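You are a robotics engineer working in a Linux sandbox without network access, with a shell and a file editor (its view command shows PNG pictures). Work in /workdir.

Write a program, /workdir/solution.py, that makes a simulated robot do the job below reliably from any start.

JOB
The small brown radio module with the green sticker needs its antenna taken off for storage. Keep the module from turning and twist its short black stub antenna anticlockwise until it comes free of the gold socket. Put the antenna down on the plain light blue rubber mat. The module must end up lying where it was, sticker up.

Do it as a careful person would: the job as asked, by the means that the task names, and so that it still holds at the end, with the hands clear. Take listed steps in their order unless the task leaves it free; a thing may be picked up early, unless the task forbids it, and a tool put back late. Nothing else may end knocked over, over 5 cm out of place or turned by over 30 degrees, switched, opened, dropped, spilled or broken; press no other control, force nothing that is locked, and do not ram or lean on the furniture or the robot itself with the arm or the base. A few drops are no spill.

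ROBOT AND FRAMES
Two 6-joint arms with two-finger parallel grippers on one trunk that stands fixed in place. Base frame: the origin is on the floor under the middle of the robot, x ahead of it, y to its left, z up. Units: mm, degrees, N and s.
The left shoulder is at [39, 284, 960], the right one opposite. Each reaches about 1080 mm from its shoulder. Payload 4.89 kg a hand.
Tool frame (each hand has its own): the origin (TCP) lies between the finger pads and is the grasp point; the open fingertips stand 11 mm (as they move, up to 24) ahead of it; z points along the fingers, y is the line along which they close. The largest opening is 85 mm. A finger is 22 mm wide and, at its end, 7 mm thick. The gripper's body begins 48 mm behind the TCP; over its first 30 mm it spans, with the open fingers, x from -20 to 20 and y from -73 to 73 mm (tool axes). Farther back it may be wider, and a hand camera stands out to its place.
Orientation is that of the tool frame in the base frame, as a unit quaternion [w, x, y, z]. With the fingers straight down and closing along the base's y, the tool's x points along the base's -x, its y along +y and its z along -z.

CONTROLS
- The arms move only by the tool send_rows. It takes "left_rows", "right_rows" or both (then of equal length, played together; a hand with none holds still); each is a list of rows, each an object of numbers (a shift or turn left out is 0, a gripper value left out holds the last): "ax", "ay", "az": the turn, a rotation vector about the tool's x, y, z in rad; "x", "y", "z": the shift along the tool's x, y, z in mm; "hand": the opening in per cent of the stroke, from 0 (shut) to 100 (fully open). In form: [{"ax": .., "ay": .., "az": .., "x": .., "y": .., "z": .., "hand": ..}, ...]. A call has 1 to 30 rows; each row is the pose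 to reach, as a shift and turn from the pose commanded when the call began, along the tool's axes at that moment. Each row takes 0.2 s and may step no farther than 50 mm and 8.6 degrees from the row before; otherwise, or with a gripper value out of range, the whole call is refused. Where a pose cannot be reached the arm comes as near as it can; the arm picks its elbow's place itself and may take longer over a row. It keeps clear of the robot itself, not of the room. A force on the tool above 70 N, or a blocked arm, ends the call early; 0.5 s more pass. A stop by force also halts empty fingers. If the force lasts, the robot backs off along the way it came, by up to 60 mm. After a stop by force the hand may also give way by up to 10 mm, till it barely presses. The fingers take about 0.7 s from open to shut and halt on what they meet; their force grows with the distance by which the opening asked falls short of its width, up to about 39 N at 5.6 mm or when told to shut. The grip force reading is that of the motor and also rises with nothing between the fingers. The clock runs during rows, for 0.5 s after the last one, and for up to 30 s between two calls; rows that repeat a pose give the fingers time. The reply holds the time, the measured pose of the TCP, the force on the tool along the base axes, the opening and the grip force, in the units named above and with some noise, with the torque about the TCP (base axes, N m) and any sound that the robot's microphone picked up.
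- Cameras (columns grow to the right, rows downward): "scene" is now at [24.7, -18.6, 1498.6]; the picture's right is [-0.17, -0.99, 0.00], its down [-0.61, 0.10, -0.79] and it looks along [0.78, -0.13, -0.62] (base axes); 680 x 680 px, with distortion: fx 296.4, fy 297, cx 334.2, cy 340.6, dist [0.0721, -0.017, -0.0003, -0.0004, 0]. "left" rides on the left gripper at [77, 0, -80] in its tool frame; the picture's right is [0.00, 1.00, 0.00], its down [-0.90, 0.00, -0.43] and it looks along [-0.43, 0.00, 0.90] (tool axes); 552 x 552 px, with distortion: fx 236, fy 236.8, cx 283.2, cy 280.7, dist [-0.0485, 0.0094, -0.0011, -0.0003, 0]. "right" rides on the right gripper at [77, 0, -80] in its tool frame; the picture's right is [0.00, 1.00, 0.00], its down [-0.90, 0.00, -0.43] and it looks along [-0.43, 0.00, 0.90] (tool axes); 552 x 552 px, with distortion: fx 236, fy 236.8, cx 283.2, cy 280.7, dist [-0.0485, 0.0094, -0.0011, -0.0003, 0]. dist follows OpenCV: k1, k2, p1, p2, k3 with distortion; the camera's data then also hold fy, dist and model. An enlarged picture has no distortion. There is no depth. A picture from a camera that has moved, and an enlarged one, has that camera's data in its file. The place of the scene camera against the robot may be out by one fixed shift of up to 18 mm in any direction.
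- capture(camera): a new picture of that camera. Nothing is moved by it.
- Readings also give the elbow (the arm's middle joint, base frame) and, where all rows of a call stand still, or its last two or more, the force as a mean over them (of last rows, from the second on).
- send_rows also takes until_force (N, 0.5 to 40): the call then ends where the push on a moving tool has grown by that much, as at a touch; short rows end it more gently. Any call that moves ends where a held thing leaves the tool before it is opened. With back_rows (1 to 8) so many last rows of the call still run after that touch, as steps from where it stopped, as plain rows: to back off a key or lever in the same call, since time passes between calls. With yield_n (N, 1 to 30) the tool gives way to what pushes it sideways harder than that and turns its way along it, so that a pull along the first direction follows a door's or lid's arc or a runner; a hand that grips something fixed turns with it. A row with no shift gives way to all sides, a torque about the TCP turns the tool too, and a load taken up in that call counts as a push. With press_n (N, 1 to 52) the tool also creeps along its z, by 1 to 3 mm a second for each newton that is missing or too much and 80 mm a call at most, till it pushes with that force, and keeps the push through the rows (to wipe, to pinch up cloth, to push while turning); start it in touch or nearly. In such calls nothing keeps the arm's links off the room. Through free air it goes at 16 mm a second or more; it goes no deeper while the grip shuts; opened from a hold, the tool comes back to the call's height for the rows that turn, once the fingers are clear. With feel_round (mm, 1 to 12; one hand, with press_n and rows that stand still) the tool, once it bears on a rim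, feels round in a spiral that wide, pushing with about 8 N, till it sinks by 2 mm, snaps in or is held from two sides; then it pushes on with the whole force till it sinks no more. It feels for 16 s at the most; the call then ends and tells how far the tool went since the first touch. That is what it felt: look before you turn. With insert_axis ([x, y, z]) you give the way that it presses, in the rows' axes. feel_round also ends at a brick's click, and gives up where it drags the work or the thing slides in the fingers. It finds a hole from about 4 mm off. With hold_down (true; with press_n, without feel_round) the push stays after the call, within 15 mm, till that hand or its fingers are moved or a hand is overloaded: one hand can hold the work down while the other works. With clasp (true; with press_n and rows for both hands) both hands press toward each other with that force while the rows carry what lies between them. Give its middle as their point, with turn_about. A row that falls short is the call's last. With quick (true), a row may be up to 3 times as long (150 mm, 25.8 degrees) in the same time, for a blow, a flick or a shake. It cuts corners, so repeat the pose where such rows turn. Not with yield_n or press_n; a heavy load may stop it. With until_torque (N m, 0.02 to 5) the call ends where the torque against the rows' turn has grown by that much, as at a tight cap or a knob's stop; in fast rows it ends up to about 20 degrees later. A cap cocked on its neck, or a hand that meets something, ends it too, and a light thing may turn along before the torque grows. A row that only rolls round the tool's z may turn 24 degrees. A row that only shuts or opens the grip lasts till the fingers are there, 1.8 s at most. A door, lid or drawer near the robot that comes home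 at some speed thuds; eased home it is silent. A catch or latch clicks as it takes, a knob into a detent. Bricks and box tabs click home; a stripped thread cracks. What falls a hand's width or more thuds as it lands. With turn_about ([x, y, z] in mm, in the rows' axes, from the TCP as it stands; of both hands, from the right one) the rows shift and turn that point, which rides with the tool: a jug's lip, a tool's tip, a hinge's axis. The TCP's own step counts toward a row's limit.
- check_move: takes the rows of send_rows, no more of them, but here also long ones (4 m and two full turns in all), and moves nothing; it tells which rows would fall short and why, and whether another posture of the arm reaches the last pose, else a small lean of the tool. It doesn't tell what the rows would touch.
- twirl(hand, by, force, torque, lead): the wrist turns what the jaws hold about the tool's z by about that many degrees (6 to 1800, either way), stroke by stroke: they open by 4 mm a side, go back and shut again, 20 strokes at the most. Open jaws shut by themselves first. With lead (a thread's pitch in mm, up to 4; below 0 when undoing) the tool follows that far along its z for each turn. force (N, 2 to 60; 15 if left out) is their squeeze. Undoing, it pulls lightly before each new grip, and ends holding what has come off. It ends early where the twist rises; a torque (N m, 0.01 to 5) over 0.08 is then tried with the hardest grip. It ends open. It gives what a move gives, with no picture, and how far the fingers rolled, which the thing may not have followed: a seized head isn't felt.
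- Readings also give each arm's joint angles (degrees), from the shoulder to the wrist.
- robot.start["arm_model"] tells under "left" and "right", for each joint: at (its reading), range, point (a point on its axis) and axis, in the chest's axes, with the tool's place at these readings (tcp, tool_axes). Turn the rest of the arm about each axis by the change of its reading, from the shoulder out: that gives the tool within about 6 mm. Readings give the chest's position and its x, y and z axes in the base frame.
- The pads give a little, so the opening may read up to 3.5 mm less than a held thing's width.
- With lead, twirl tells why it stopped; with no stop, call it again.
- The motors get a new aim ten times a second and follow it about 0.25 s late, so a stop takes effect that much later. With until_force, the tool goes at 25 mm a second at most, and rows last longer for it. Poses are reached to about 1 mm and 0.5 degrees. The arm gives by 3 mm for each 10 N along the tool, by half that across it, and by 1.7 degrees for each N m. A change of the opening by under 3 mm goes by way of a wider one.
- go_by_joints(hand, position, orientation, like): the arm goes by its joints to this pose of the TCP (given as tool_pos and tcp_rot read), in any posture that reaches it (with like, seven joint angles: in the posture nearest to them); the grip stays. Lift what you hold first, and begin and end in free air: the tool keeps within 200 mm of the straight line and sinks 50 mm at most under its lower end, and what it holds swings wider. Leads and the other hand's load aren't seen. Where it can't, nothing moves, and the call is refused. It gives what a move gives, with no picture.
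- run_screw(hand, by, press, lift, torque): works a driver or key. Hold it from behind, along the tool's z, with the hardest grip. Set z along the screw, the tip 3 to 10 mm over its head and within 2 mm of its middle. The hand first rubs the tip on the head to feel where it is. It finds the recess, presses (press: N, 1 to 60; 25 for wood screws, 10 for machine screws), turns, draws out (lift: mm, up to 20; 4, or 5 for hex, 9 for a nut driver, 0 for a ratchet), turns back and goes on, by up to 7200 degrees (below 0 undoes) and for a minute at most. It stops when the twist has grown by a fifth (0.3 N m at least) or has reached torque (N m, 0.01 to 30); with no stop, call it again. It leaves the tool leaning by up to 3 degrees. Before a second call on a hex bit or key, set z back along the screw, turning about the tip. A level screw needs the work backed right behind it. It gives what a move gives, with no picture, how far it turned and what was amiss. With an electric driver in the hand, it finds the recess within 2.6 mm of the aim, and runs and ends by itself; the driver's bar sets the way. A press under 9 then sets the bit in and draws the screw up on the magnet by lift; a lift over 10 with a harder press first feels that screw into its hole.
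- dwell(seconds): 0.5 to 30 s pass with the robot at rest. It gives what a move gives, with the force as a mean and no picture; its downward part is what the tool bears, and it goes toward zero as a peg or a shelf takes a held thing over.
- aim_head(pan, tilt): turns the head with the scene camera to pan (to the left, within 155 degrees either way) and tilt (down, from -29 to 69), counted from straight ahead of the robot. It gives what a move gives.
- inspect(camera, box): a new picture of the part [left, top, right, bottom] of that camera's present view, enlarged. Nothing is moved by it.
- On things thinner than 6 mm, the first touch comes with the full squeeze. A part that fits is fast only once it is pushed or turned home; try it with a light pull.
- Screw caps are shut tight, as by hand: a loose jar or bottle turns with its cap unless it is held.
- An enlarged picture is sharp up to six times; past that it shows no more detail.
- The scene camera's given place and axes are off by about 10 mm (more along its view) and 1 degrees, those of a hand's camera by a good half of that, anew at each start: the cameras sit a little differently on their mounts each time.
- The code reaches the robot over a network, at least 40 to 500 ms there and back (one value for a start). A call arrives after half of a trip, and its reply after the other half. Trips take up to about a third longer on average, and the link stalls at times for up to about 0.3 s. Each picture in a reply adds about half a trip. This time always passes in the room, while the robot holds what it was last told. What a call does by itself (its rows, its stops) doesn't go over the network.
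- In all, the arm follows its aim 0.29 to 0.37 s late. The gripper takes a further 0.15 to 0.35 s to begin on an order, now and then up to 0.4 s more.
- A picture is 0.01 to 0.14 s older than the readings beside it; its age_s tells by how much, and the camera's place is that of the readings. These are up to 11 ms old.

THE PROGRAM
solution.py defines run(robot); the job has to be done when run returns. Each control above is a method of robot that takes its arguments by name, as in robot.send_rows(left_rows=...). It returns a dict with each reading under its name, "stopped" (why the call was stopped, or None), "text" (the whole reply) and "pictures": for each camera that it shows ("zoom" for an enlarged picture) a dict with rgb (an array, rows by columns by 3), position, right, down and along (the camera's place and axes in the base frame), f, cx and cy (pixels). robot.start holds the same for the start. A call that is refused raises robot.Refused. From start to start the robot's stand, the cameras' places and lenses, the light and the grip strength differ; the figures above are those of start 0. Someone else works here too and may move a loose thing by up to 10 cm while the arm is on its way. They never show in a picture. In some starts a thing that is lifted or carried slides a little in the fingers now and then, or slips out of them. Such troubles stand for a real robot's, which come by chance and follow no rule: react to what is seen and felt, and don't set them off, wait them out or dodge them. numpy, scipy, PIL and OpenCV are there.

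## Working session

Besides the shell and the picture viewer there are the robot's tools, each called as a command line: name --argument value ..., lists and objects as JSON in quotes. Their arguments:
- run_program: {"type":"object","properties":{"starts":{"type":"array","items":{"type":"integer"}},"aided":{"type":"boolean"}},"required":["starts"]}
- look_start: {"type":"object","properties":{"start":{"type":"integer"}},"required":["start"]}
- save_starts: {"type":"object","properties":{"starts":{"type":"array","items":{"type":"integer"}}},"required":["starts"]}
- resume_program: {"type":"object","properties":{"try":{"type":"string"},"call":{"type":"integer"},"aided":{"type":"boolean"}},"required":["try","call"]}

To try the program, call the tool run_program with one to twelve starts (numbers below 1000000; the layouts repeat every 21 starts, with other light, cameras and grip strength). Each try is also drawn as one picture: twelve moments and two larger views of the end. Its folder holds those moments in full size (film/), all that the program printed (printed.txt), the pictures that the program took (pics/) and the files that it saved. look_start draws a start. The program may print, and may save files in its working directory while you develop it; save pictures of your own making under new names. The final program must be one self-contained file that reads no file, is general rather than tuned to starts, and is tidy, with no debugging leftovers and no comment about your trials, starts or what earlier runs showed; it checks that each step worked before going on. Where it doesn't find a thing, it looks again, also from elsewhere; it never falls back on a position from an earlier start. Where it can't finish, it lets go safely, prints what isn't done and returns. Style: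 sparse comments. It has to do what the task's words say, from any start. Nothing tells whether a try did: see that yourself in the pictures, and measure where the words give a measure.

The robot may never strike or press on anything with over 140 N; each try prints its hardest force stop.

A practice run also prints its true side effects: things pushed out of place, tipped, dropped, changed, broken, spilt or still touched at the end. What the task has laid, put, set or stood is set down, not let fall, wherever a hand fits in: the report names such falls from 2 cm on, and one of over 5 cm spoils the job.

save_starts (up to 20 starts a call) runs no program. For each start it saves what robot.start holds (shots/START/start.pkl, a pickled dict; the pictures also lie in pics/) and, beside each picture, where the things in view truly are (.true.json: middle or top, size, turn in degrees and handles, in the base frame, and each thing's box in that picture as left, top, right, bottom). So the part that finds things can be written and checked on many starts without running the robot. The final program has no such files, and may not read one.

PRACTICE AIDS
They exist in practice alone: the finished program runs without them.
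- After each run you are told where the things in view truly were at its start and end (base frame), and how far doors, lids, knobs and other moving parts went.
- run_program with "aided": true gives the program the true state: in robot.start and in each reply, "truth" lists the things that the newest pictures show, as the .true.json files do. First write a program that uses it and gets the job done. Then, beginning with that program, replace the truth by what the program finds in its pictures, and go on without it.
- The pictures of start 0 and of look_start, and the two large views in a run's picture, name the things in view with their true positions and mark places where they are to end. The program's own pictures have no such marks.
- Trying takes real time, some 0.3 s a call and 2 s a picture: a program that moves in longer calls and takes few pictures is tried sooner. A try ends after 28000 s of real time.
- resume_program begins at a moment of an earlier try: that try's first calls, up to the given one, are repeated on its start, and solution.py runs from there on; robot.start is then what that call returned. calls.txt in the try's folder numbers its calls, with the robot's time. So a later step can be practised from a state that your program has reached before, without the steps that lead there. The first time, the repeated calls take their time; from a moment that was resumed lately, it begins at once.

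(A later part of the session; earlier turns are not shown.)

View /workdir/pics/m_scene_0.png

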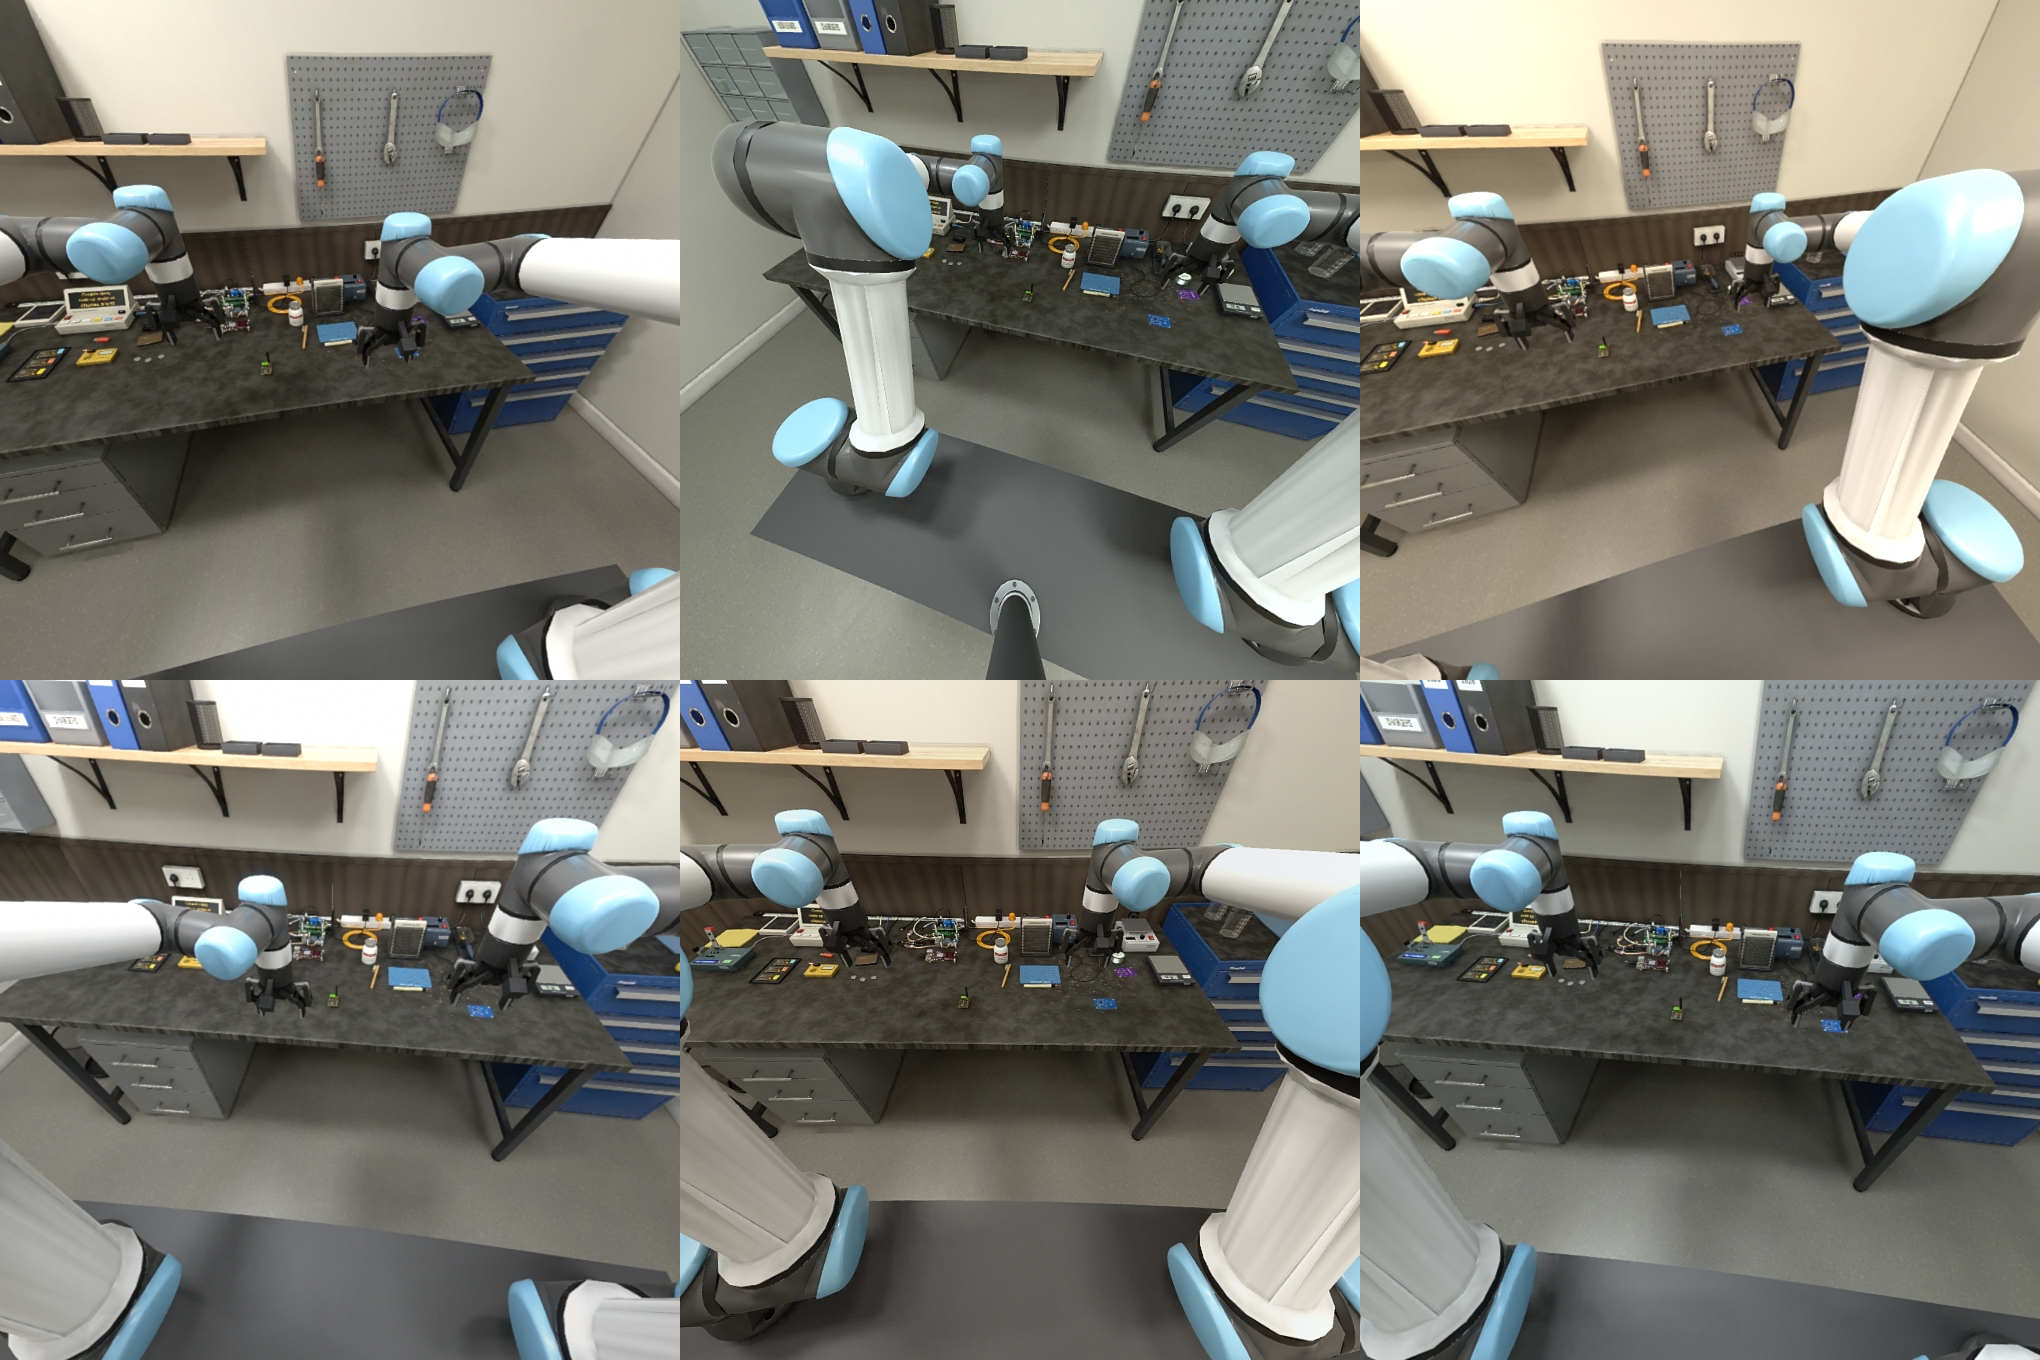

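View /workdir/pics/m_scene_12.png

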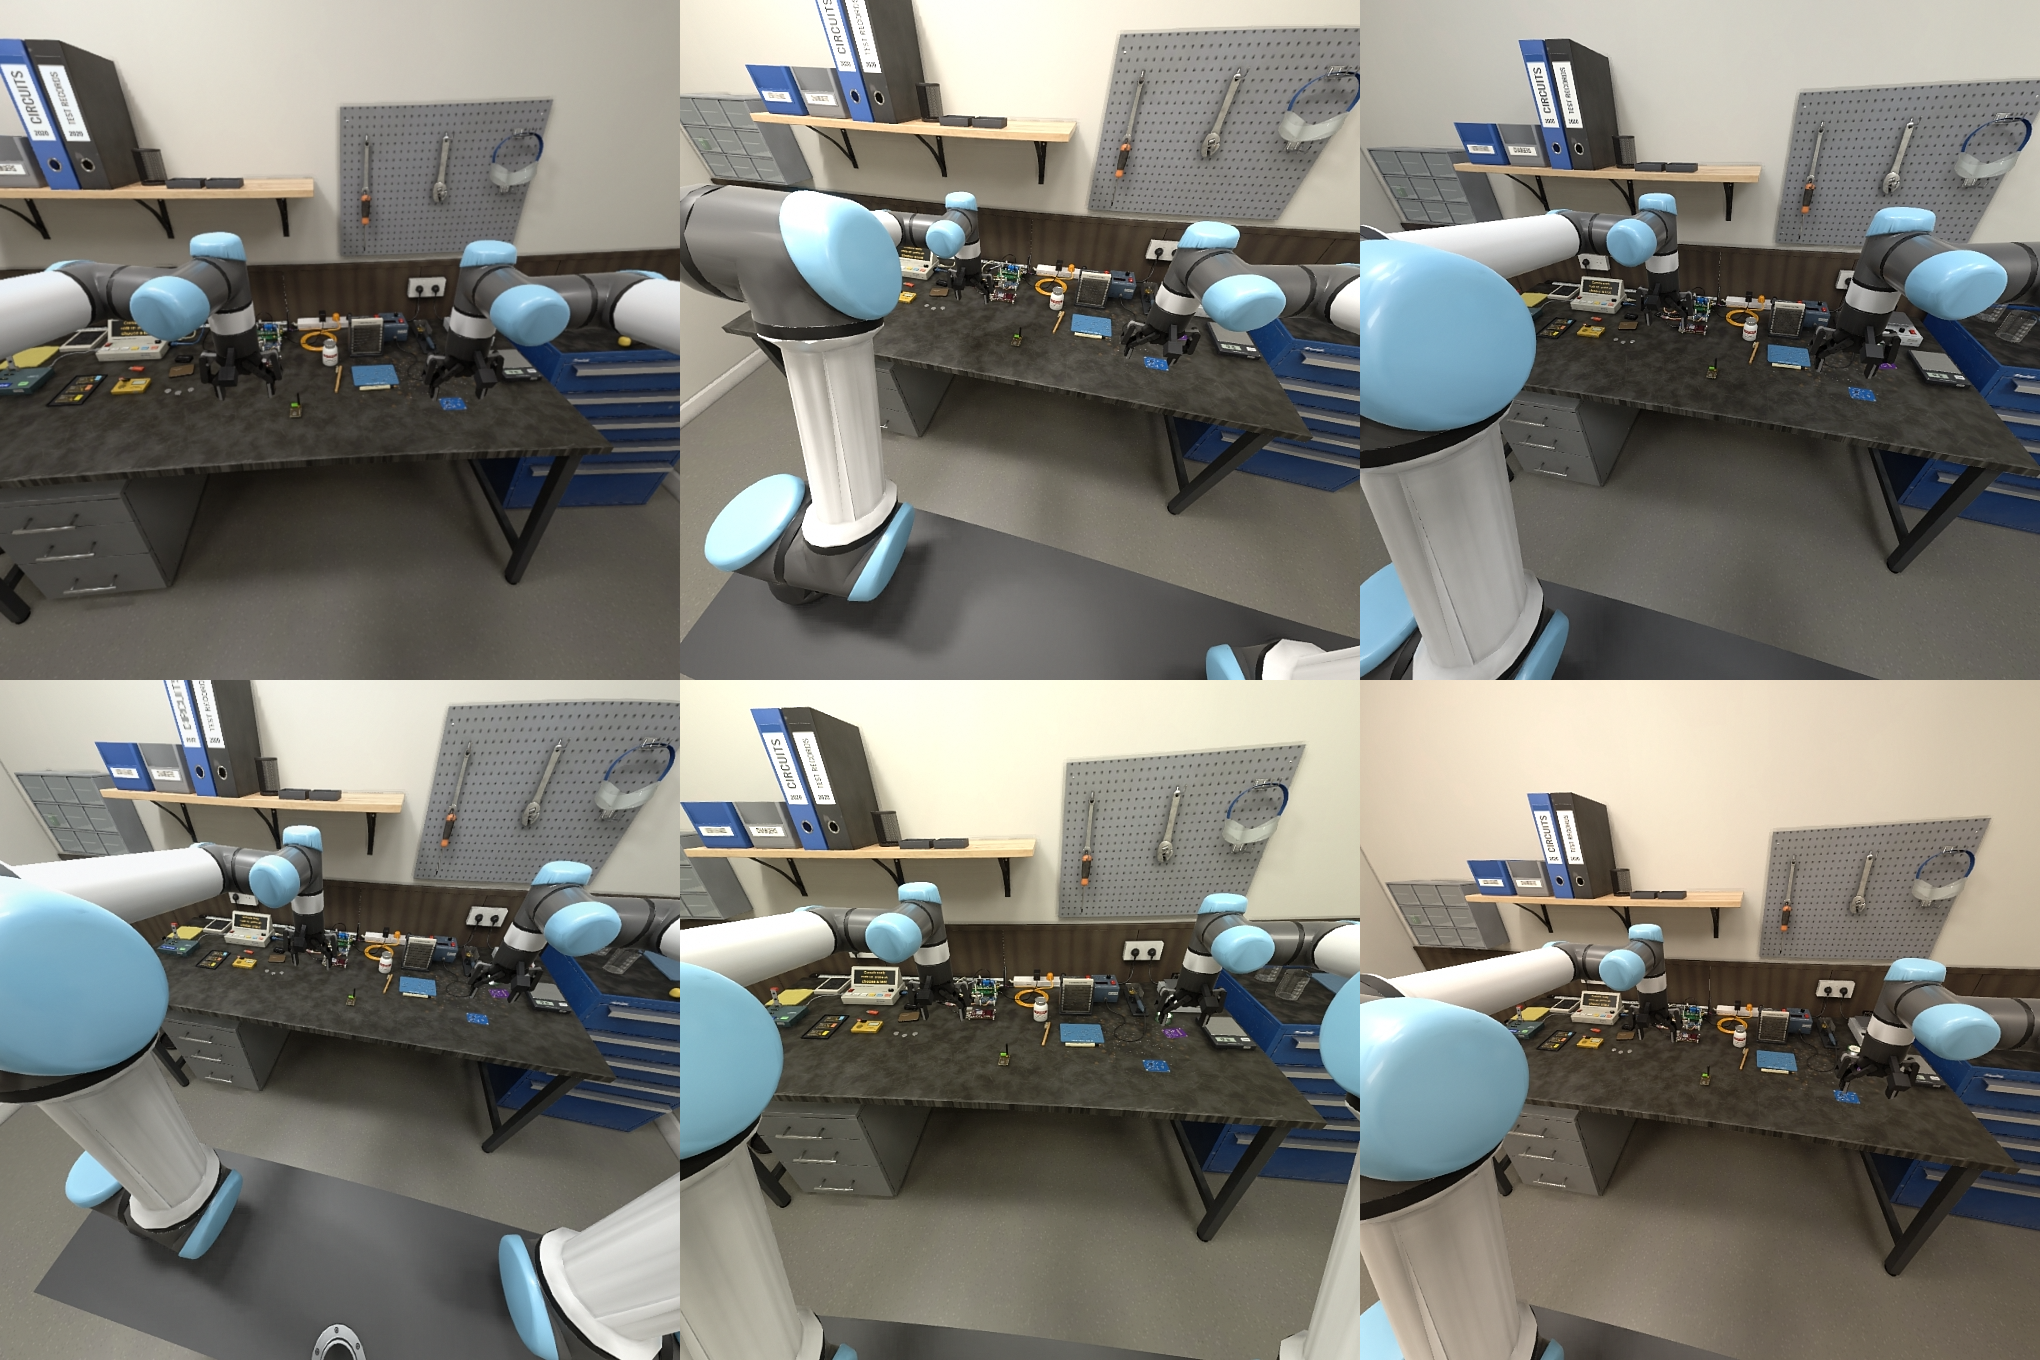

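```bash
mkdir -p /workdir/dev; cd /workdir; cat > dev/base.py <<'EOF'
import math
import numpy as np
import cv2
from scipy.spatial.transform import Rotation as Rot

def unit(v):
    v = np.asarray(v, float)
    return v / np.linalg.norm(v)

def frame(z, x):
    z = unit(z); x = np.asarray(x, float); x = unit(x - z * (x @ z))
    return np.column_stack([x, np.cross(z, x), z])

def qmat(q):
    return Rot.from_quat([q[1], q[2], q[3], q[0]]).as_matrix()

class Arms:
    def __init__(s, robot):
        s.r = robot; s.last = robot.start
        s.cmd = {h: s.pose(h) for h in ('left', 'right')}
    def pose(s, h):
        return np.array(s.last[h + '_tool_pos'], float), qmat(s.last[h + '_tcp_rot'])
    def rows(s, h, p, R, n, hand=None):
        p0, R0 = s.cmd[h]
        d = R0.T @ (np.asarray(p) - p0); w = Rot.from_matrix(R0.T @ R).as_rotvec()
        out = []
        for i in range(1, n + 1):
            t = i / n
            r = dict(x=d[0]*t, y=d[1]*t, z=d[2]*t, ax=w[0]*t, ay=w[1]*t, az=w[2]*t)
            if hand is not None: r['hand'] = hand
            out.append({k: float(v) for k, v in r.items()})
        return out
    def move(s, h, p, R=None, hand=None, step=40, hold=1, **kw):
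        p0, R0 = s.cmd[h]
        if R is None: R = R0
        ang = np.degrees(Rot.from_matrix(R0.T @ R).magnitude())
        n = max(1, math.ceil(np.linalg.norm(p - p0) / step), math.ceil(ang / 8))
        if n + hold > 30:
            Rm = R0 @ Rot.from_rotvec(Rot.from_matrix(R0.T @ R).as_rotvec() / 2).as_matrix()
            s.move(h, (p0 + np.asarray(p)) / 2, Rm, hand, step, 0, **kw)
            return s.move(h, p, R, hand, step, hold, **kw)
        rows = s.rows(h, p, R, n, hand); rows += [rows[-1]] * hold
        s.last = s.r.send_rows(**{h + '_rows': rows}, **kw)
        s.cmd[h] = (np.array(p, float), R)
        if s.last['stopped']:
            print('stopped', s.last['stopped']); s.cmd[h] = s.pose(h)
        return s.last

def project(c, P):
    d = np.asarray(P, float) - c['position']
    x = d @ c['right'] / (d @ c['along']); y = d @ c['down'] / (d @ c['along'])
    if 'dist' in c and c['dist'] is not None:
        k1, k2, p1, p2, k3 = c['dist']; r2 = x*x + y*y
        k = 1 + k1*r2 + k2*r2**2 + k3*r2**3
        x, y = x*k + 2*p1*x*y + p2*(r2 + 2*x*x), y*k + p1*(r2 + 2*y*y) + 2*p2*x*y
    return np.stack([c['cx'] + c['f']*x, c['cy'] + c.get('fy', c['f'])*y], -1)
EOF
cat dev/base.py > solution.py; cat >> solution.py <<'EOF'

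def run(robot):
    A = Arms(robot)
    M = np.array([t for t in robot.start['truth'] if t['name']=='radio module'][0]['centre'])
    print(robot.start['truth'])
    def look(h, tgt, w):
        r = robot.capture(camera=h)
        c = r['pictures'][h]
        u, v = project(c, tgt)
        r = robot.inspect(camera=h, box=[int(u-w), int(v-w), int(u+w), int(v+w)])
        print({k: (v if k!='rgb' else v.shape) for k, v in r['pictures']['zoom'].items()})
        print(r.get('truth'))
    D = frame([0,0,-1],[-1,0,0])
    r = A.move('left', M + [0, 0, 110], D)
    print(r['text']); print(r['pictures'].keys())
    look('left', M + [0,0,15], 70)
    r = A.move('left', M + [70, 0, 110], D)
    look('left', M + [0,0,15], 70)
    R = frame([0,-1,-1],[0,-1,1]) 
    R = frame([0,-0.8,-0.6],[0,-0.6,0.8])
    r = A.move('left', M + [0, 110, 100], frame([0,0,-1],[0,1,0]))
    print(r['text'])
    look('left', M + [0,0,15], 60)
    r = A.move('left', M + [0, 90, 45], frame([0,-0.5,-0.85],[0,1,0]))
    print(r['text'])
    look('left', M + [0,0,15], 60)
    A.move('left', M + [0, 250, 200], D)
    r = A.move('right', M + [0, -110, 100], frame([0,0,-1],[0,-1,0]))
    print(r['text'])
    look('right', M + [0,0,15], 60)
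    r = A.move('right', M + [0, -90, 45], frame([0,0.5,-0.85],[0,-1,0]))
    look('right', M + [0,0,15], 60)
    r = A.move('right', M + [0, -200, 150], D)
    r = A.move('right', M + [160, -265, 130], D)
    look('right', M + [160,-265,0], 120)
EOF
```

```text
(no output)
```

run_program --starts '[0]' --aided true

```text
start 0: the program ran to its end; ended at 34 s after 23 calls; force stops 0; side effects: none; picture: runs/003_start0/film.png
truly, at the start (base frame, mm): radio module middle [791.0, 80.0, 805.0], turned 0.0 degrees; stub antenna middle [807.0, 71.0, 832.0], turned 0.0 degrees; blue repair board middle [790.0, -400.0, 801.0], turned -90.0 degrees; flux pen middle [876.0, -186.0, 806.0], turned -88.0 degrees; coin cell marked C middle [915.0, 428.0, 802.0], turned 30.0 degrees
truly, at the end (base frame, mm): radio module middle [791.0, 80.0, 805.0], turned 0.0 degrees; blue heat mat middle [950.0, -185.0, 801.0], turned -90.0 degrees; flux pen middle [876.0, -186.0, 806.0], turned -88.0 degrees; clogged fume filter middle [1079.0, -172.0, 882.0], turned -90.0 degrees; flux brush middle [931.0, -54.0, 806.0], turned -10.0 degrees; fume fan middle [1100.0, -172.0, 869.0], turned -90.0 degrees; alcohol dispenser middle [1040.0, -35.0, 842.0], turned -90.0 degrees; soldering iron cord middle [1007.0, -353.0, 807.0]; coin cell marked C middle [915.0, 428.0, 802.0], turned 30.0 degrees; coin cell marked B middle [903.0, 464.0, 802.0], turned 30.0 degrees; coin cell marked A middle [915.0, 500.0, 802.0], turned 30.0 degrees; blue repair board middle [790.0, -400.0, 801.0], turned -90.0 degrees; stub antenna middle [807.0, 71.0, 832.0], turned 0.0 degrees; fume fan mains cord middle [1222.0, -157.0, 816.0]; soldering station switch middle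 [1207.0, -330.0, 872.0], turned to -12.0 degrees (shut -12.0, open 12.0); soldering iron middle [1156.0, -420.0, 833.0], turned 0.0 degrees
truly, parts that move: inner whip antenna turns from 0 (shut) to 90 (open) degrees: 87.9 at the start, 87.9 to 87.9 on the way, 87.9 at the end; soldering station switch turns from -12 (shut) to 12 (open) degrees: -12 at the start, -12 to -12 on the way, -12 at the end
}
[{'name': 'radio module', 'centre': [791.0, 80.0, 805.0], 'size': [66.0, 31.0, 9.0], 'yaw': 0.0, 'tilt': 7, 'foot_top_z': [796.0, 813.0]}, {'name': 'blue heat mat', 'centre': [950.0, -185.0, 801.0], 'size': [150.0, 110.0, 2.0], 'yaw': -90.0, 'tilt': 0, 'foot_top_z': [800.0, 802.0]}, {'name': 'flux pen', 'centre': [876.0, -186.0, 806.0], 'size': [121.0, 13.0, 11.0], 'yaw': -88.0, 'tilt': 0, 'foot_top_z': [800.0, 811.0]}, {'name': 'clogged fume filter', 'centre': [1079.0, -172.0, 882.0], 'size': [110.0, 15.0, 140.0], 'yaw': -90.0, 'tilt': 0, 'foot_top_z': [812.0, 952.0]}, {'name': 'flux brush', 'centre': [931.0, -54.0, 806.0], 'size': [140.0, 13.0, 19.0], 'yaw': -10.0, 'tilt': 90, 'foot_top_z': [800.0, 813.0]}, {'name': 'fume fan', 'centre': [1100.0, -172.0, 869.0], 'size': [126.0, 74.0, 138.0], 'yaw': -90.0, 'tilt': 0, 'foot_top_z': [800.0, 938.0]}, {'name': 'alcohol dispenser', 'centre': [1040.0, -35.0, 842.0], 'size': [54.0, 54.0, 84.0], 'yaw': -90.0, 'tilt': 0, 'foot_top_z': [800.0, 884.0]}, {'name': 'soldering iron cord', 'centre': [1007.0, -353.0, 807.0], 'corners': [[1052.0, -420.0, 833.0], [1155.0, -300.0, 822.0], [924.0, -312.0, 802.0], [931.0, -391.0, 802.0]], 'top_z': 833.0}, {'name': 'coin cell marked C', 'centre': [915.0, 428.0, 802.0], 'size': [20.0, 20.0, 3.0], 'yaw': 30.0, 'tilt': 0, 'foot_top_z': [800.0, 803.0]}, {'name': 'coin cell marked B', 'centre':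 [903.0, 464.0, 802.0], 'size': [20.0, 20.0, 3.0], 'yaw': 30.0, 'tilt': 0, 'foot_top_z': [800.0, 803.0]}, {'name': 'coin cell marked A', 'centre': [915.0, 500.0, 802.0], 'size': [20.0, 20.0, 3.0], 'yaw': 30.0, 'tilt': 0, 'foot_top_z': [800.0, 803.0]}, {'name': 'blue repair board', 'centre': [790.0, -400.0, 801.0], 'size': [70.0, 50.0, 3.0], 'yaw': -90.0, 'tilt': 0, 'foot_top_z': [800.0, 803.0]}, {'name': 'stub antenna', 'centre': [807.0, 71.0, 832.0], 'size': [8.0, 8.0, 49.0], 'yaw': 0.0, 'tilt': 7, 'foot_top_z': [807.0, 857.0]}, {'name': 'fume fan mains cord', 'centre': [1222.0, -157.0, 816.0], 'corners': [[1300.0, -133.0, 846.0], [1300.0, -133.0, 846.0], [1143.0, -142.0, 807.0], [1143.0, -142.0, 807.0]], 'top_z': 846.0}, {'name': 'soldering station switch', 'centre': [1207.0, -330.0, 872.0], 'handles': [[1206.0, -330.0, 875.0]], 'moves': 'turns', 'axis': [0.0, 1.0, 0.0], 'pivot': [1207.0, -330.0, 871.0], 'now': -12.0, 'shut_open': [-12.0, 12.0]}, {'name': 'soldering iron', 'centre': [1156.0, -420.0, 833.0], 'size': [172.0, 16.0, 16.0], 'yaw': 0.0, 'tilt': 0, 'foot_top_z': [825.0, 841.0]}]
```

```bash
cd /workdir; ls -R runs/003_start0; cat runs/003_start0/calls.txt; grep -v "^\[{" runs/003_start0/printed.txt | cut -c1-400
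```

```text
runs/003_start0:
calls.txt
film
film.png
pics
printed.txt
solution.py

runs/003_start0/film:
00_0s.png
01_5s.png
02_5s.png
03_11s.png
04_11s.png
05_18s.png
06_18s.png
07_25s.png
08_25s.png
09_32s.png
10_32s.png
11_34s.png

runs/003_start0/pics:
000_left.json
000_left.png
000_right.json
000_right.png
000_scene.json
000_scene.png
002_left.json
002_left.png
003_zoom.json
003_zoom.png
006_left.json
006_left.png
007_zoom.json
007_zoom.png
009_left.json
009_left.png
011_zoom.json
011_zoom.png
013_left.json
013_left.png
014_zoom.json
014_zoom.png
018_right.json
018_right.png
019_zoom.json
019_zoom.png
022_right.json
022_right.png
023_zoom.json
023_zoom.png
027_right.json
027_right.png
028_zoom.json
028_zoom.png
1 2.5 s send_rows
2 2.9 s capture
3 3.5 s inspect
4 5.4 s send_rows
5 5.8 s capture
6 6.4 s inspect
7 10.2 s send_rows
8 10.6 s capture
9 11.2 s inspect
10 13.5 s send_rows
11 13.8 s capture
12 14.4 s inspect
13 18.3 s send_rows
14 22.0 s send_rows
15 22.4 s capture
16 23.0 s inspect
17 25.2 s send_rows
18 25.6 s capture
19 26.2 s inspect
20 30.1 s send_rows
21 32.4 s send_rows
22 32.8 s capture
23 33.4 s inspect
time: 2.5
left_tool_pos: [789.6, 80.8, 912.5]
left_tcp_rot: [0.0, 0.0, 1.0, 0.0]
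left_wrist_force: [0.8, 0.3, 0.3]
left_wrist_torque: [0.0, 0.02, 0.02]
left_width: 85.0
left_finger_force: 0.1
left_joint angles: [15.3, 47.4, 0.0, 56.4, 103.7, 90.0, 15.3]
left_elbow: [360.9, 329.5, 1244.8]
right_tool_pos: [516.4, -217.8, 1032.7]
right_tcp_rot: [0.0, 0.0, 1.0, 0.0]
right_wrist_force: [0.0, -0.2, 0.6]
right_wrist_torque: [0.01, 0.03, -0.02]
right_width: 85.1
right_finger_force: 0.1
right_joint angles: [8.3, 0.6, 0.0, 105.7, 106.3, 90.0, 8.3]
right_elbow: [63.0, -413.0, 1385.6]
left joints allow a turn about the tool's z of: [190.0, -160.0]
chest position: [0.0, 0.1, 959.9]
chest axes: [[1.0, -0.0001, 0.0], [0.0001, 1.0, 0.0], [0.0, 0.0, 1.0]]
head pan, tilt: [-9.5, 38.1]
dict_keys([])
{'position': array([712.1,  80.4, 991.8]), 'right': array([-1.e-04,  1.e+00, -0.e+00]), 'down': array([9.028e-01, 1.000e-04, 4.299e-01]), 'along': array([ 4.299e-01,  1.000e-04, -9.028e-01]), 'f': 922.3, 'cx': 280.6, 'cy': 290.2, 'age_s': 0.032, 'rgb': (552, 552, 3)}
{'position': array([782.4,  82.5, 993.1]), 'right': array([3.e-04, 1.e+00, 1.e-04]), 'down': array([ 9.029e-01, -3.000e-04,  4.300e-01]), 'along': array([ 4.300e-01, -1.000e-04, -9.029e-01]), 'f': 906.5, 'cx': 292.4, 'cy': 662.0, 'age_s': 0.019, 'rgb': (552, 552, 3)}
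time: 10.2
left_tool_pos: [790.5, 189.2, 905.5]
left_tcp_rot: [0.001, 0.706, 0.708, 0.0]
left_wrist_force: [0.0, -0.5, -0.2]
left_wrist_torque: [-0.05, -0.03, 0.01]
left_width: 85.0
left_finger_force: 0.1
left_joint angles: [7.4, 41.9, 0.0, 67.3, 109.3, 90.0, -82.4]
left_elbow: [338.5, 373.7, 1273.8]
right_tool_pos: [516.4, -217.6, 1032.7]
right_tcp_rot: [0.0, 0.0, 1.0, 0.0]
right_wrist_force: [-0.1, 1.0, -0.4]
right_wrist_torque: [0.0, 0.0, -0.01]
right_width: 85.1
right_finger_force: 0.1
right_joint angles: [8.3, 0.6, 0.0, 105.7, 106.3, 90.0, 8.3]
right_elbow: [63.0, -413.0, 1385.6]
left joints allow a turn about the tool's z of: [90.0, -250.0]
chest position: [0.0, 0.1, 959.9]
chest axes: [[1.0, 0.0, 0.0], [0.0, 1.0, 0.0], [0.0, 0.0, 1.0]]
head pan, tilt: [-9.5, 38.1]
{'position': array([789.6, 265.4, 984.3]), 'right': array([1.0e+00, 4.2e-03, 9.0e-04]), 'down': array([ 0.0034, -0.9025,  0.4306]), 'along': array([ 0.0026, -0.4306, -0.9026]), 'f': 1051.9, 'cx': 276.7, 'cy': -174.8, 'age_s': 0.047, 'rgb': (552, 552, 3)}
time: 13.5
left_tool_pos: [790.6, 168.0, 850.1]
left_tcp_rot: [0.186, 0.682, 0.682, -0.186]
left_wrist_force: [0.7, 0.7, 0.4]
left_wrist_torque: [-0.01, 0.0, -0.02]
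left_width: 85.0
left_finger_force: 0.1
left_joint angles: [-0.4, 44.2, 0.0, 77.5, 121.6, 59.5, -90.4]
left_elbow: [356.4, 415.5, 1264.1]
right_tool_pos: [516.4, -217.5, 1032.7]
right_tcp_rot: [0.0, 0.0, 1.0, 0.0]
right_wrist_force: [-0.2, -0.4, -0.3]
right_wrist_torque: [-0.02, -0.01, 0.01]
right_width: 85.1
right_finger_force: 0.0
right_joint angles: [8.3, 0.6, 0.0, 105.7, 106.3, 90.0, 8.4]
right_elbow: [63.0, -413.0, 1385.6]
left joints allow a turn about the tool's z of: [80.0, -260.0]
chest position: [0.0, 0.1, 959.9]
chest axes: [[1.0, 0.0, 0.0], [0.0, 1.0, 0.0], [0.0, 0.0, 1.0]]
head pan, tilt: [-9.5, 38.1]
{'position': array([789.8, 273.9, 878.9]), 'right': array([ 1.0e+00,  1.6e-03, -9.0e-04]), 'down': array([ 0.0016, -0.5603,  0.8282]), 'along': array([ 0.0009, -0.8282, -0.5603]), 'f': 1065.5, 'cx': 272.1, 'cy': -55.5, 'age_s': 0.046, 'rgb': (552, 552, 3)}
time: 22.0
left_tool_pos: [790.2, 329.5, 1005.4]
left_tcp_rot: [0.001, -0.001, 1.0, 0.0]
left_wrist_force: [0.5, -1.2, 0.1]
left_wrist_torque: [-0.01, 0.01, 0.01]
left_width: 85.0
left_finger_force: 0.1
left_joint angles: [-3.4, 33.8, 0.0, 65.8, 99.8, 90.0, -3.3]
left_elbow: [298.2, 425.0, 1314.4]
right_tool_pos: [792.4, -28.5, 905.2]
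right_tcp_rot: [0.002, -0.707, 0.708, 0.0]
right_wrist_force: [-0.9, -0.6, 0.0]
right_wrist_torque: [-0.02, 0.02, 0.02]
right_width: 85.1
right_finger_force: 0.1
right_joint angles: [18.8, 51.8, 0.0, 49.3, 101.3, 89.8, -71.1]
right_elbow: [371.0, -305.7, 1224.6]
right joints allow a turn about the tool's z of: [240.0, -100.0]
chest position: [0.0, 0.1, 959.9]
chest axes: [[1.0, 0.0001, 0.0], [-0.0001, 1.0, 0.0], [0.0, 0.0, 1.0]]
head pan, tilt: [-9.5, 38.1]
{'position': array([ 791.6, -105.5,  984.8]), 'right': array([-1.    ,  0.0023, -0.0013]), 'down': array([0.0014, 0.9008, 0.4342]), 'along': array([ 0.0022,  0.4342, -0.9008]), 'f': 1053.4, 'cx': 272.0, 'cy': -166.4, 'age_s': 0.029, 'rgb': (552, 552, 3)}
{'position': array([ 791.4, -115.4,  880.9]), 'right': array([-1.    ,  0.0019, -0.0013]), 'down': array([-1.000e-04,  5.627e-01,  8.267e-01]), 'along': array([ 0.0023,  0.8267, -0.5626]), 'f': 1065.5, 'cx': 272.1, 'cy': -50.9, 'age_s': 0.019, 'rgb': (552, 552, 3)}
{'position': array([ 846.5, -177.3, 1018.6]), 'right': array([-0.0022,  1.    ,  0.0022]), 'down': array([0.9026, 0.001 , 0.4303]), 'along': array([ 0.4303,  0.0029, -0.9026]), 'f': 529.1, 'cx': 297.3, 'cy': 269.9, 'age_s': 0.015, 'rgb': (552, 552, 3)}
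```

View /workdir/runs/003_start0/film.png

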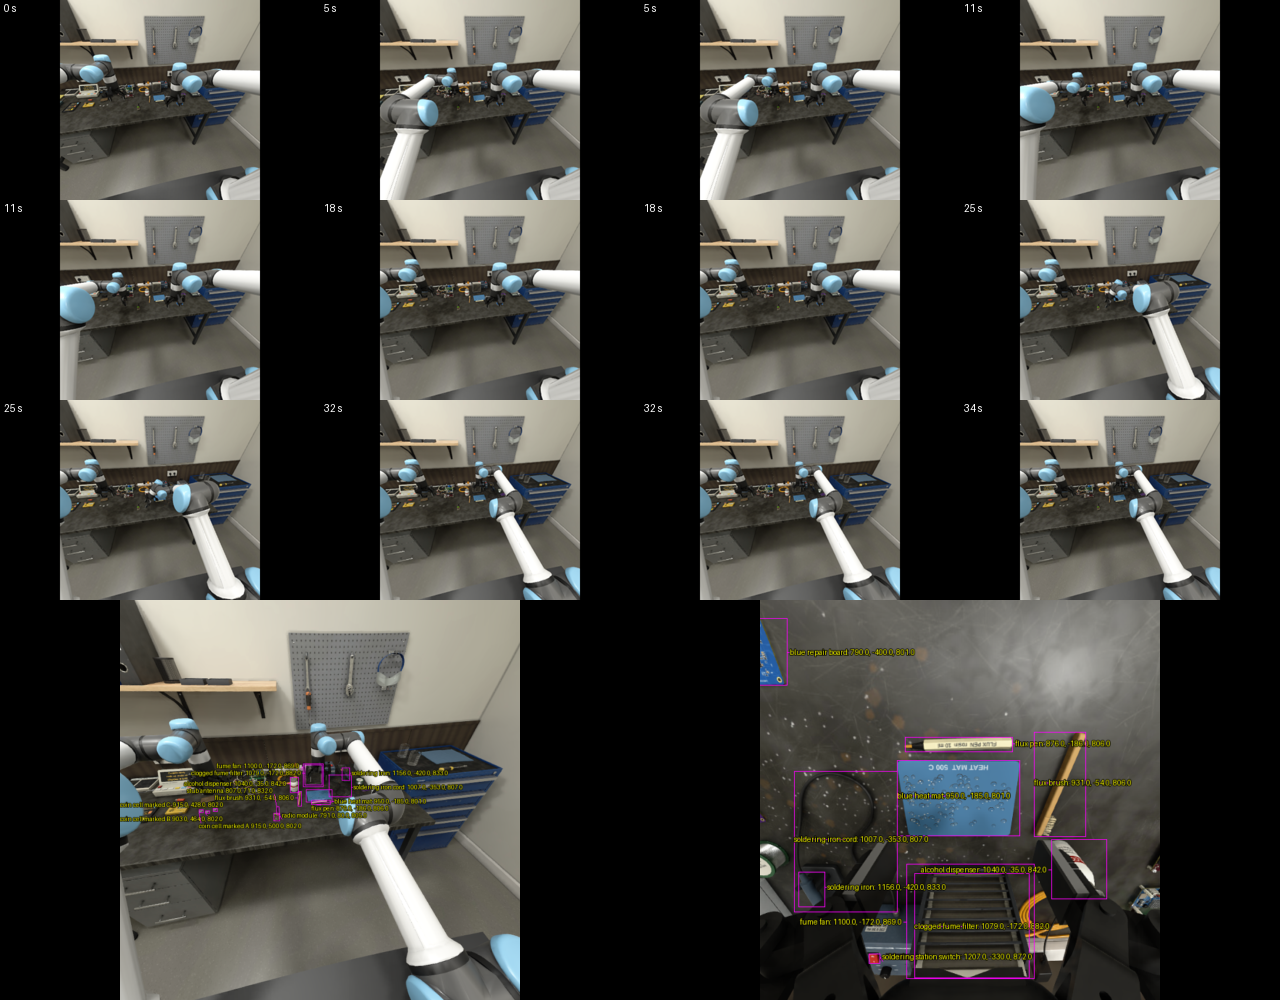

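```bash
cd /workdir; cat > dev/mont.py <<'EOF'
import sys
from PIL import Image, ImageDraw
out=sys.argv[1]; cols=int(sys.argv[2]); fs=sys.argv[3:]
ims=[Image.open(f).convert('RGB') for f in fs]
w=max(i.width for i in ims); h=max(i.height for i in ims)
W=Image.new('RGB',(cols*w,((len(ims)+cols-1)//cols)*h))
for k,(i,f) in enumerate(zip(ims,fs)):
    ImageDraw.Draw(i).text((4,4),'/'.join(f.split('/')[-3:]),fill=(255,255,0))
    W.paste(i,((k%cols)*w,(k//cols)*h))
W.save(out)
EOF
python3 dev/mont.py pics/a.png 3 runs/003_start0/pics/*zoom.png; python3 dev/mont.py pics/b.png 3 runs/003_start0/pics/0{02,06,09,13}_left.png runs/003_start0/pics/0{18,22}_right.png
```

```text
(no output)
```

View /workdir/pics/a.png

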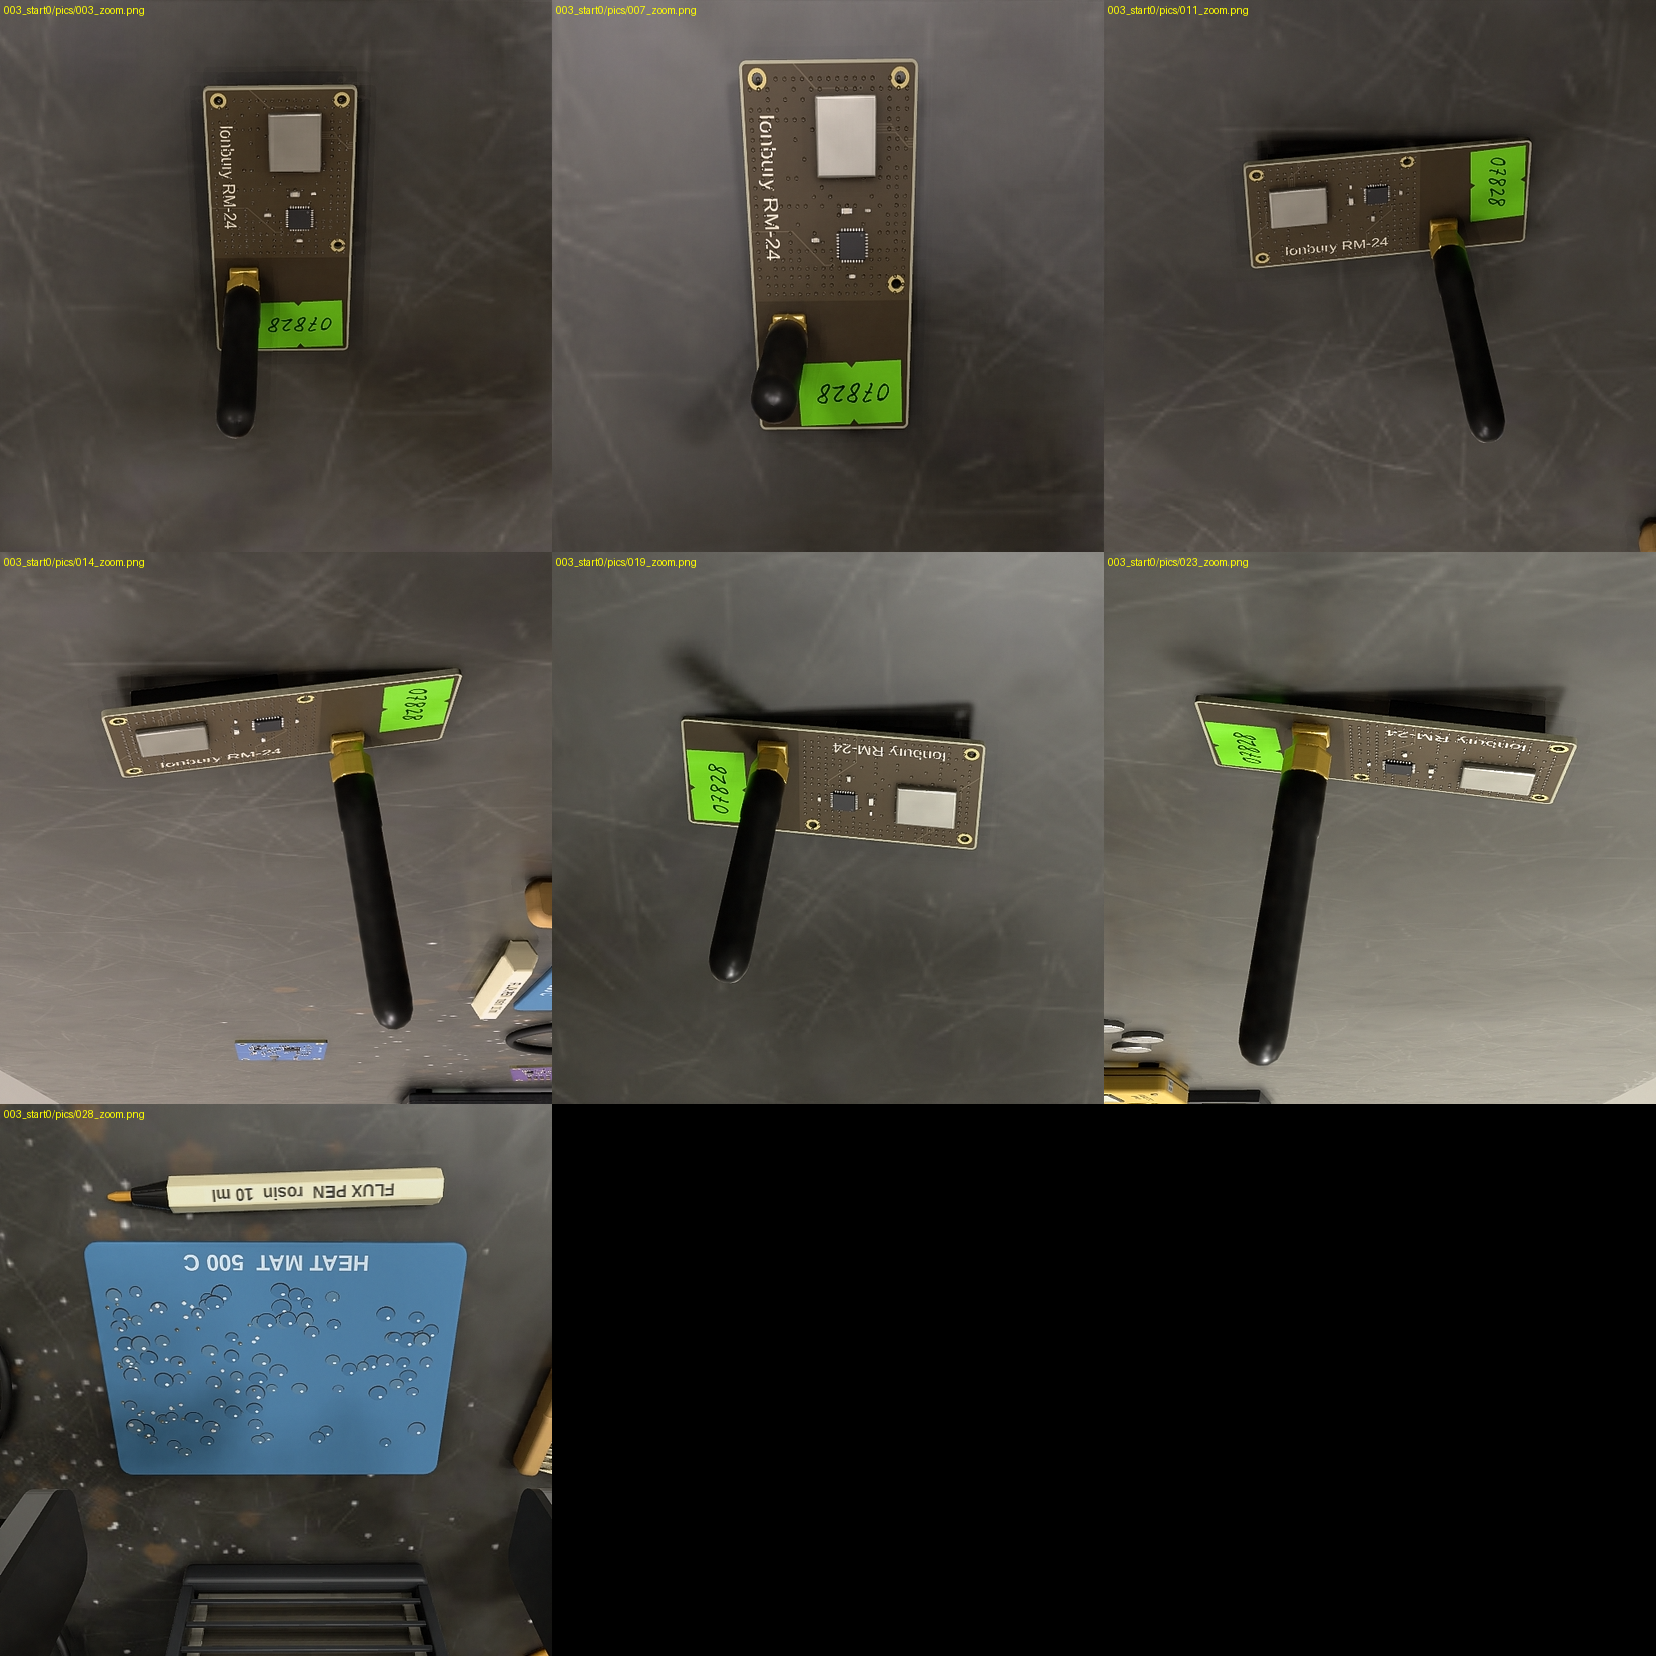

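View /workdir/pics/b.png

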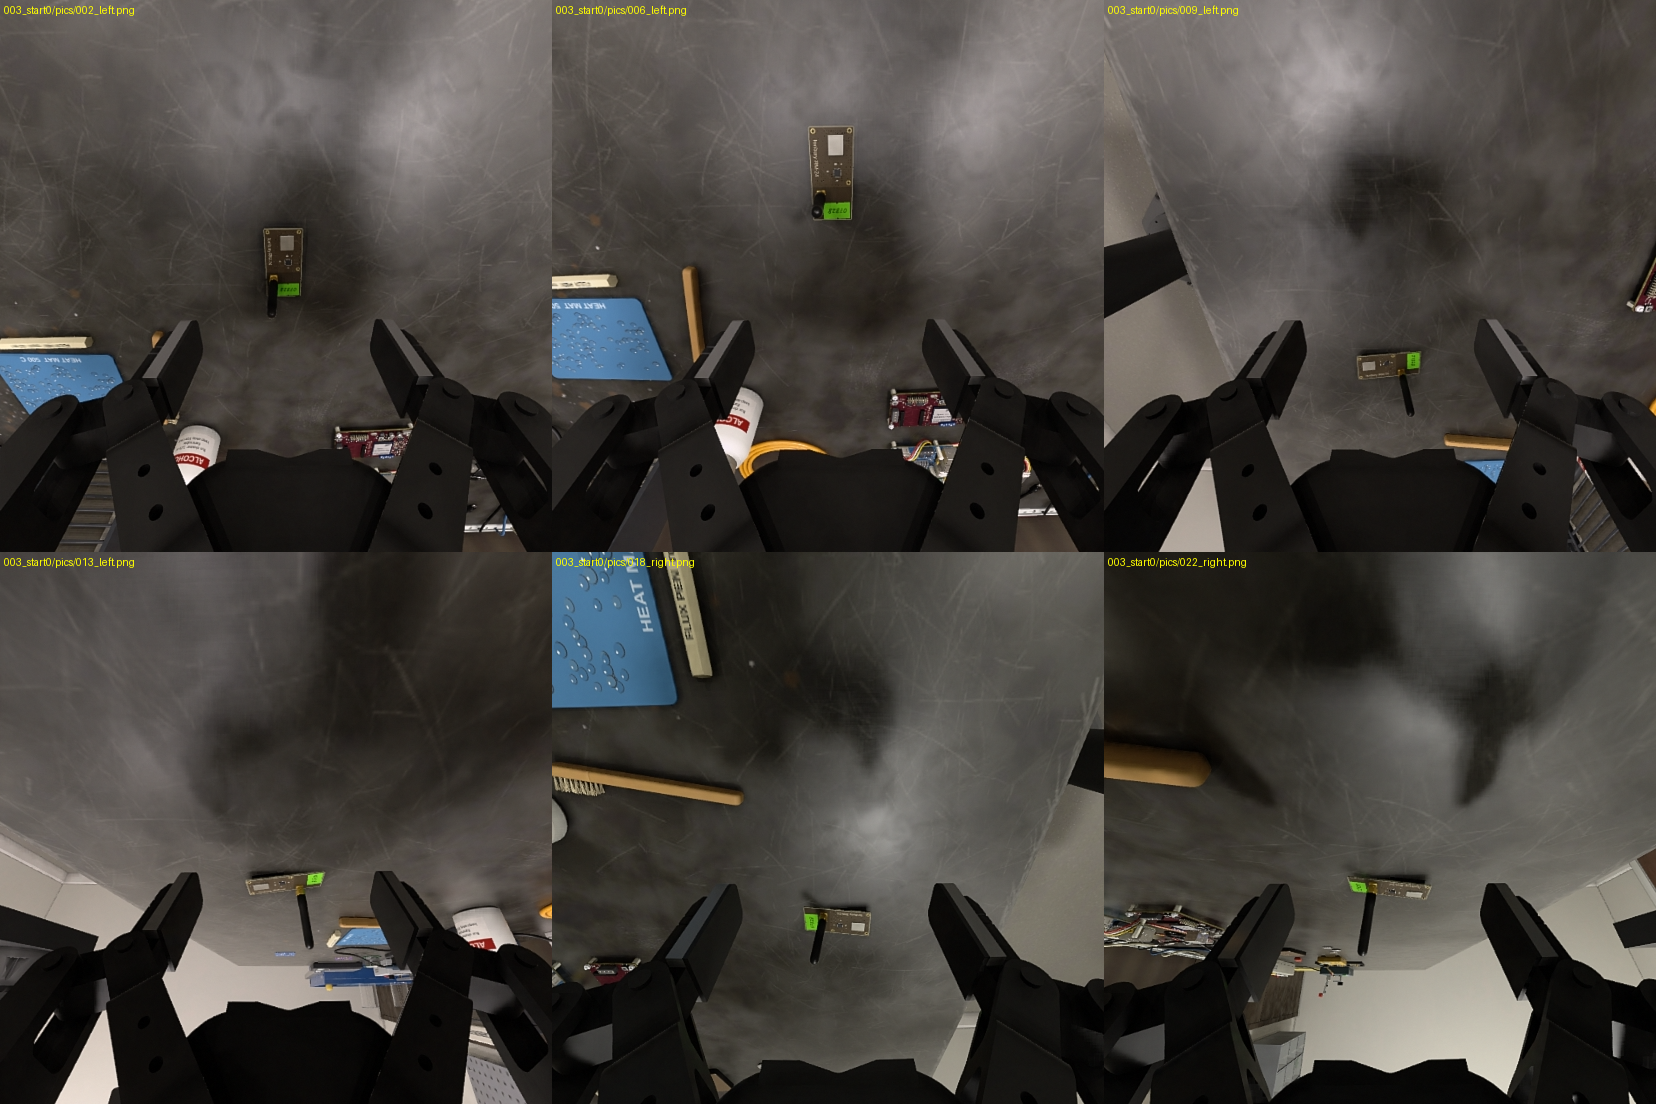

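look_start --start 1

```text
time: 0.0
left_tool_pos: [727.5, 306.0, 985.6]
left_tcp_rot: [0.0, 0.0, 1.0, 0.0]
left_wrist_force: [0.8, 0.5, -0.2]
left_wrist_torque: [0.01, -0.01, -0.01]
left_width: 85.2
left_finger_force: 0.1
left_joint angles: [-1.8, 26.3, 0.0, 80.5, 106.8, 90.0, -1.8]
left_elbow: [250.1, 417.7, 1341.2]
right_tool_pos: [667.2, -269.5, 1003.4]
right_tcp_rot: [0.0, 0.0, 1.0, 0.0]
right_wrist_force: [-1.0, -0.1, -0.2]
right_wrist_torque: [0.01, -0.02, -0.01]
right_width: 85.0
right_finger_force: 0.1
right_joint angles: [1.6, 18.8, 0.0, 88.6, 107.3, 90.0, 1.6]
right_elbow: [198.0, -409.0, 1363.4]
chest position: [0.0, -0.1, 960.0]
chest axes: [[1.0, -0.0002, 0.0], [0.0002, 1.0, 0.0], [0.0, 0.0, 1.0]]
head pan, tilt: [16.0, 50.6]
pictures: runs/004_start1/pics/000_scene.png, runs/004_start1/pics/000_right.png, runs/004_start1/pics/000_left.png
```

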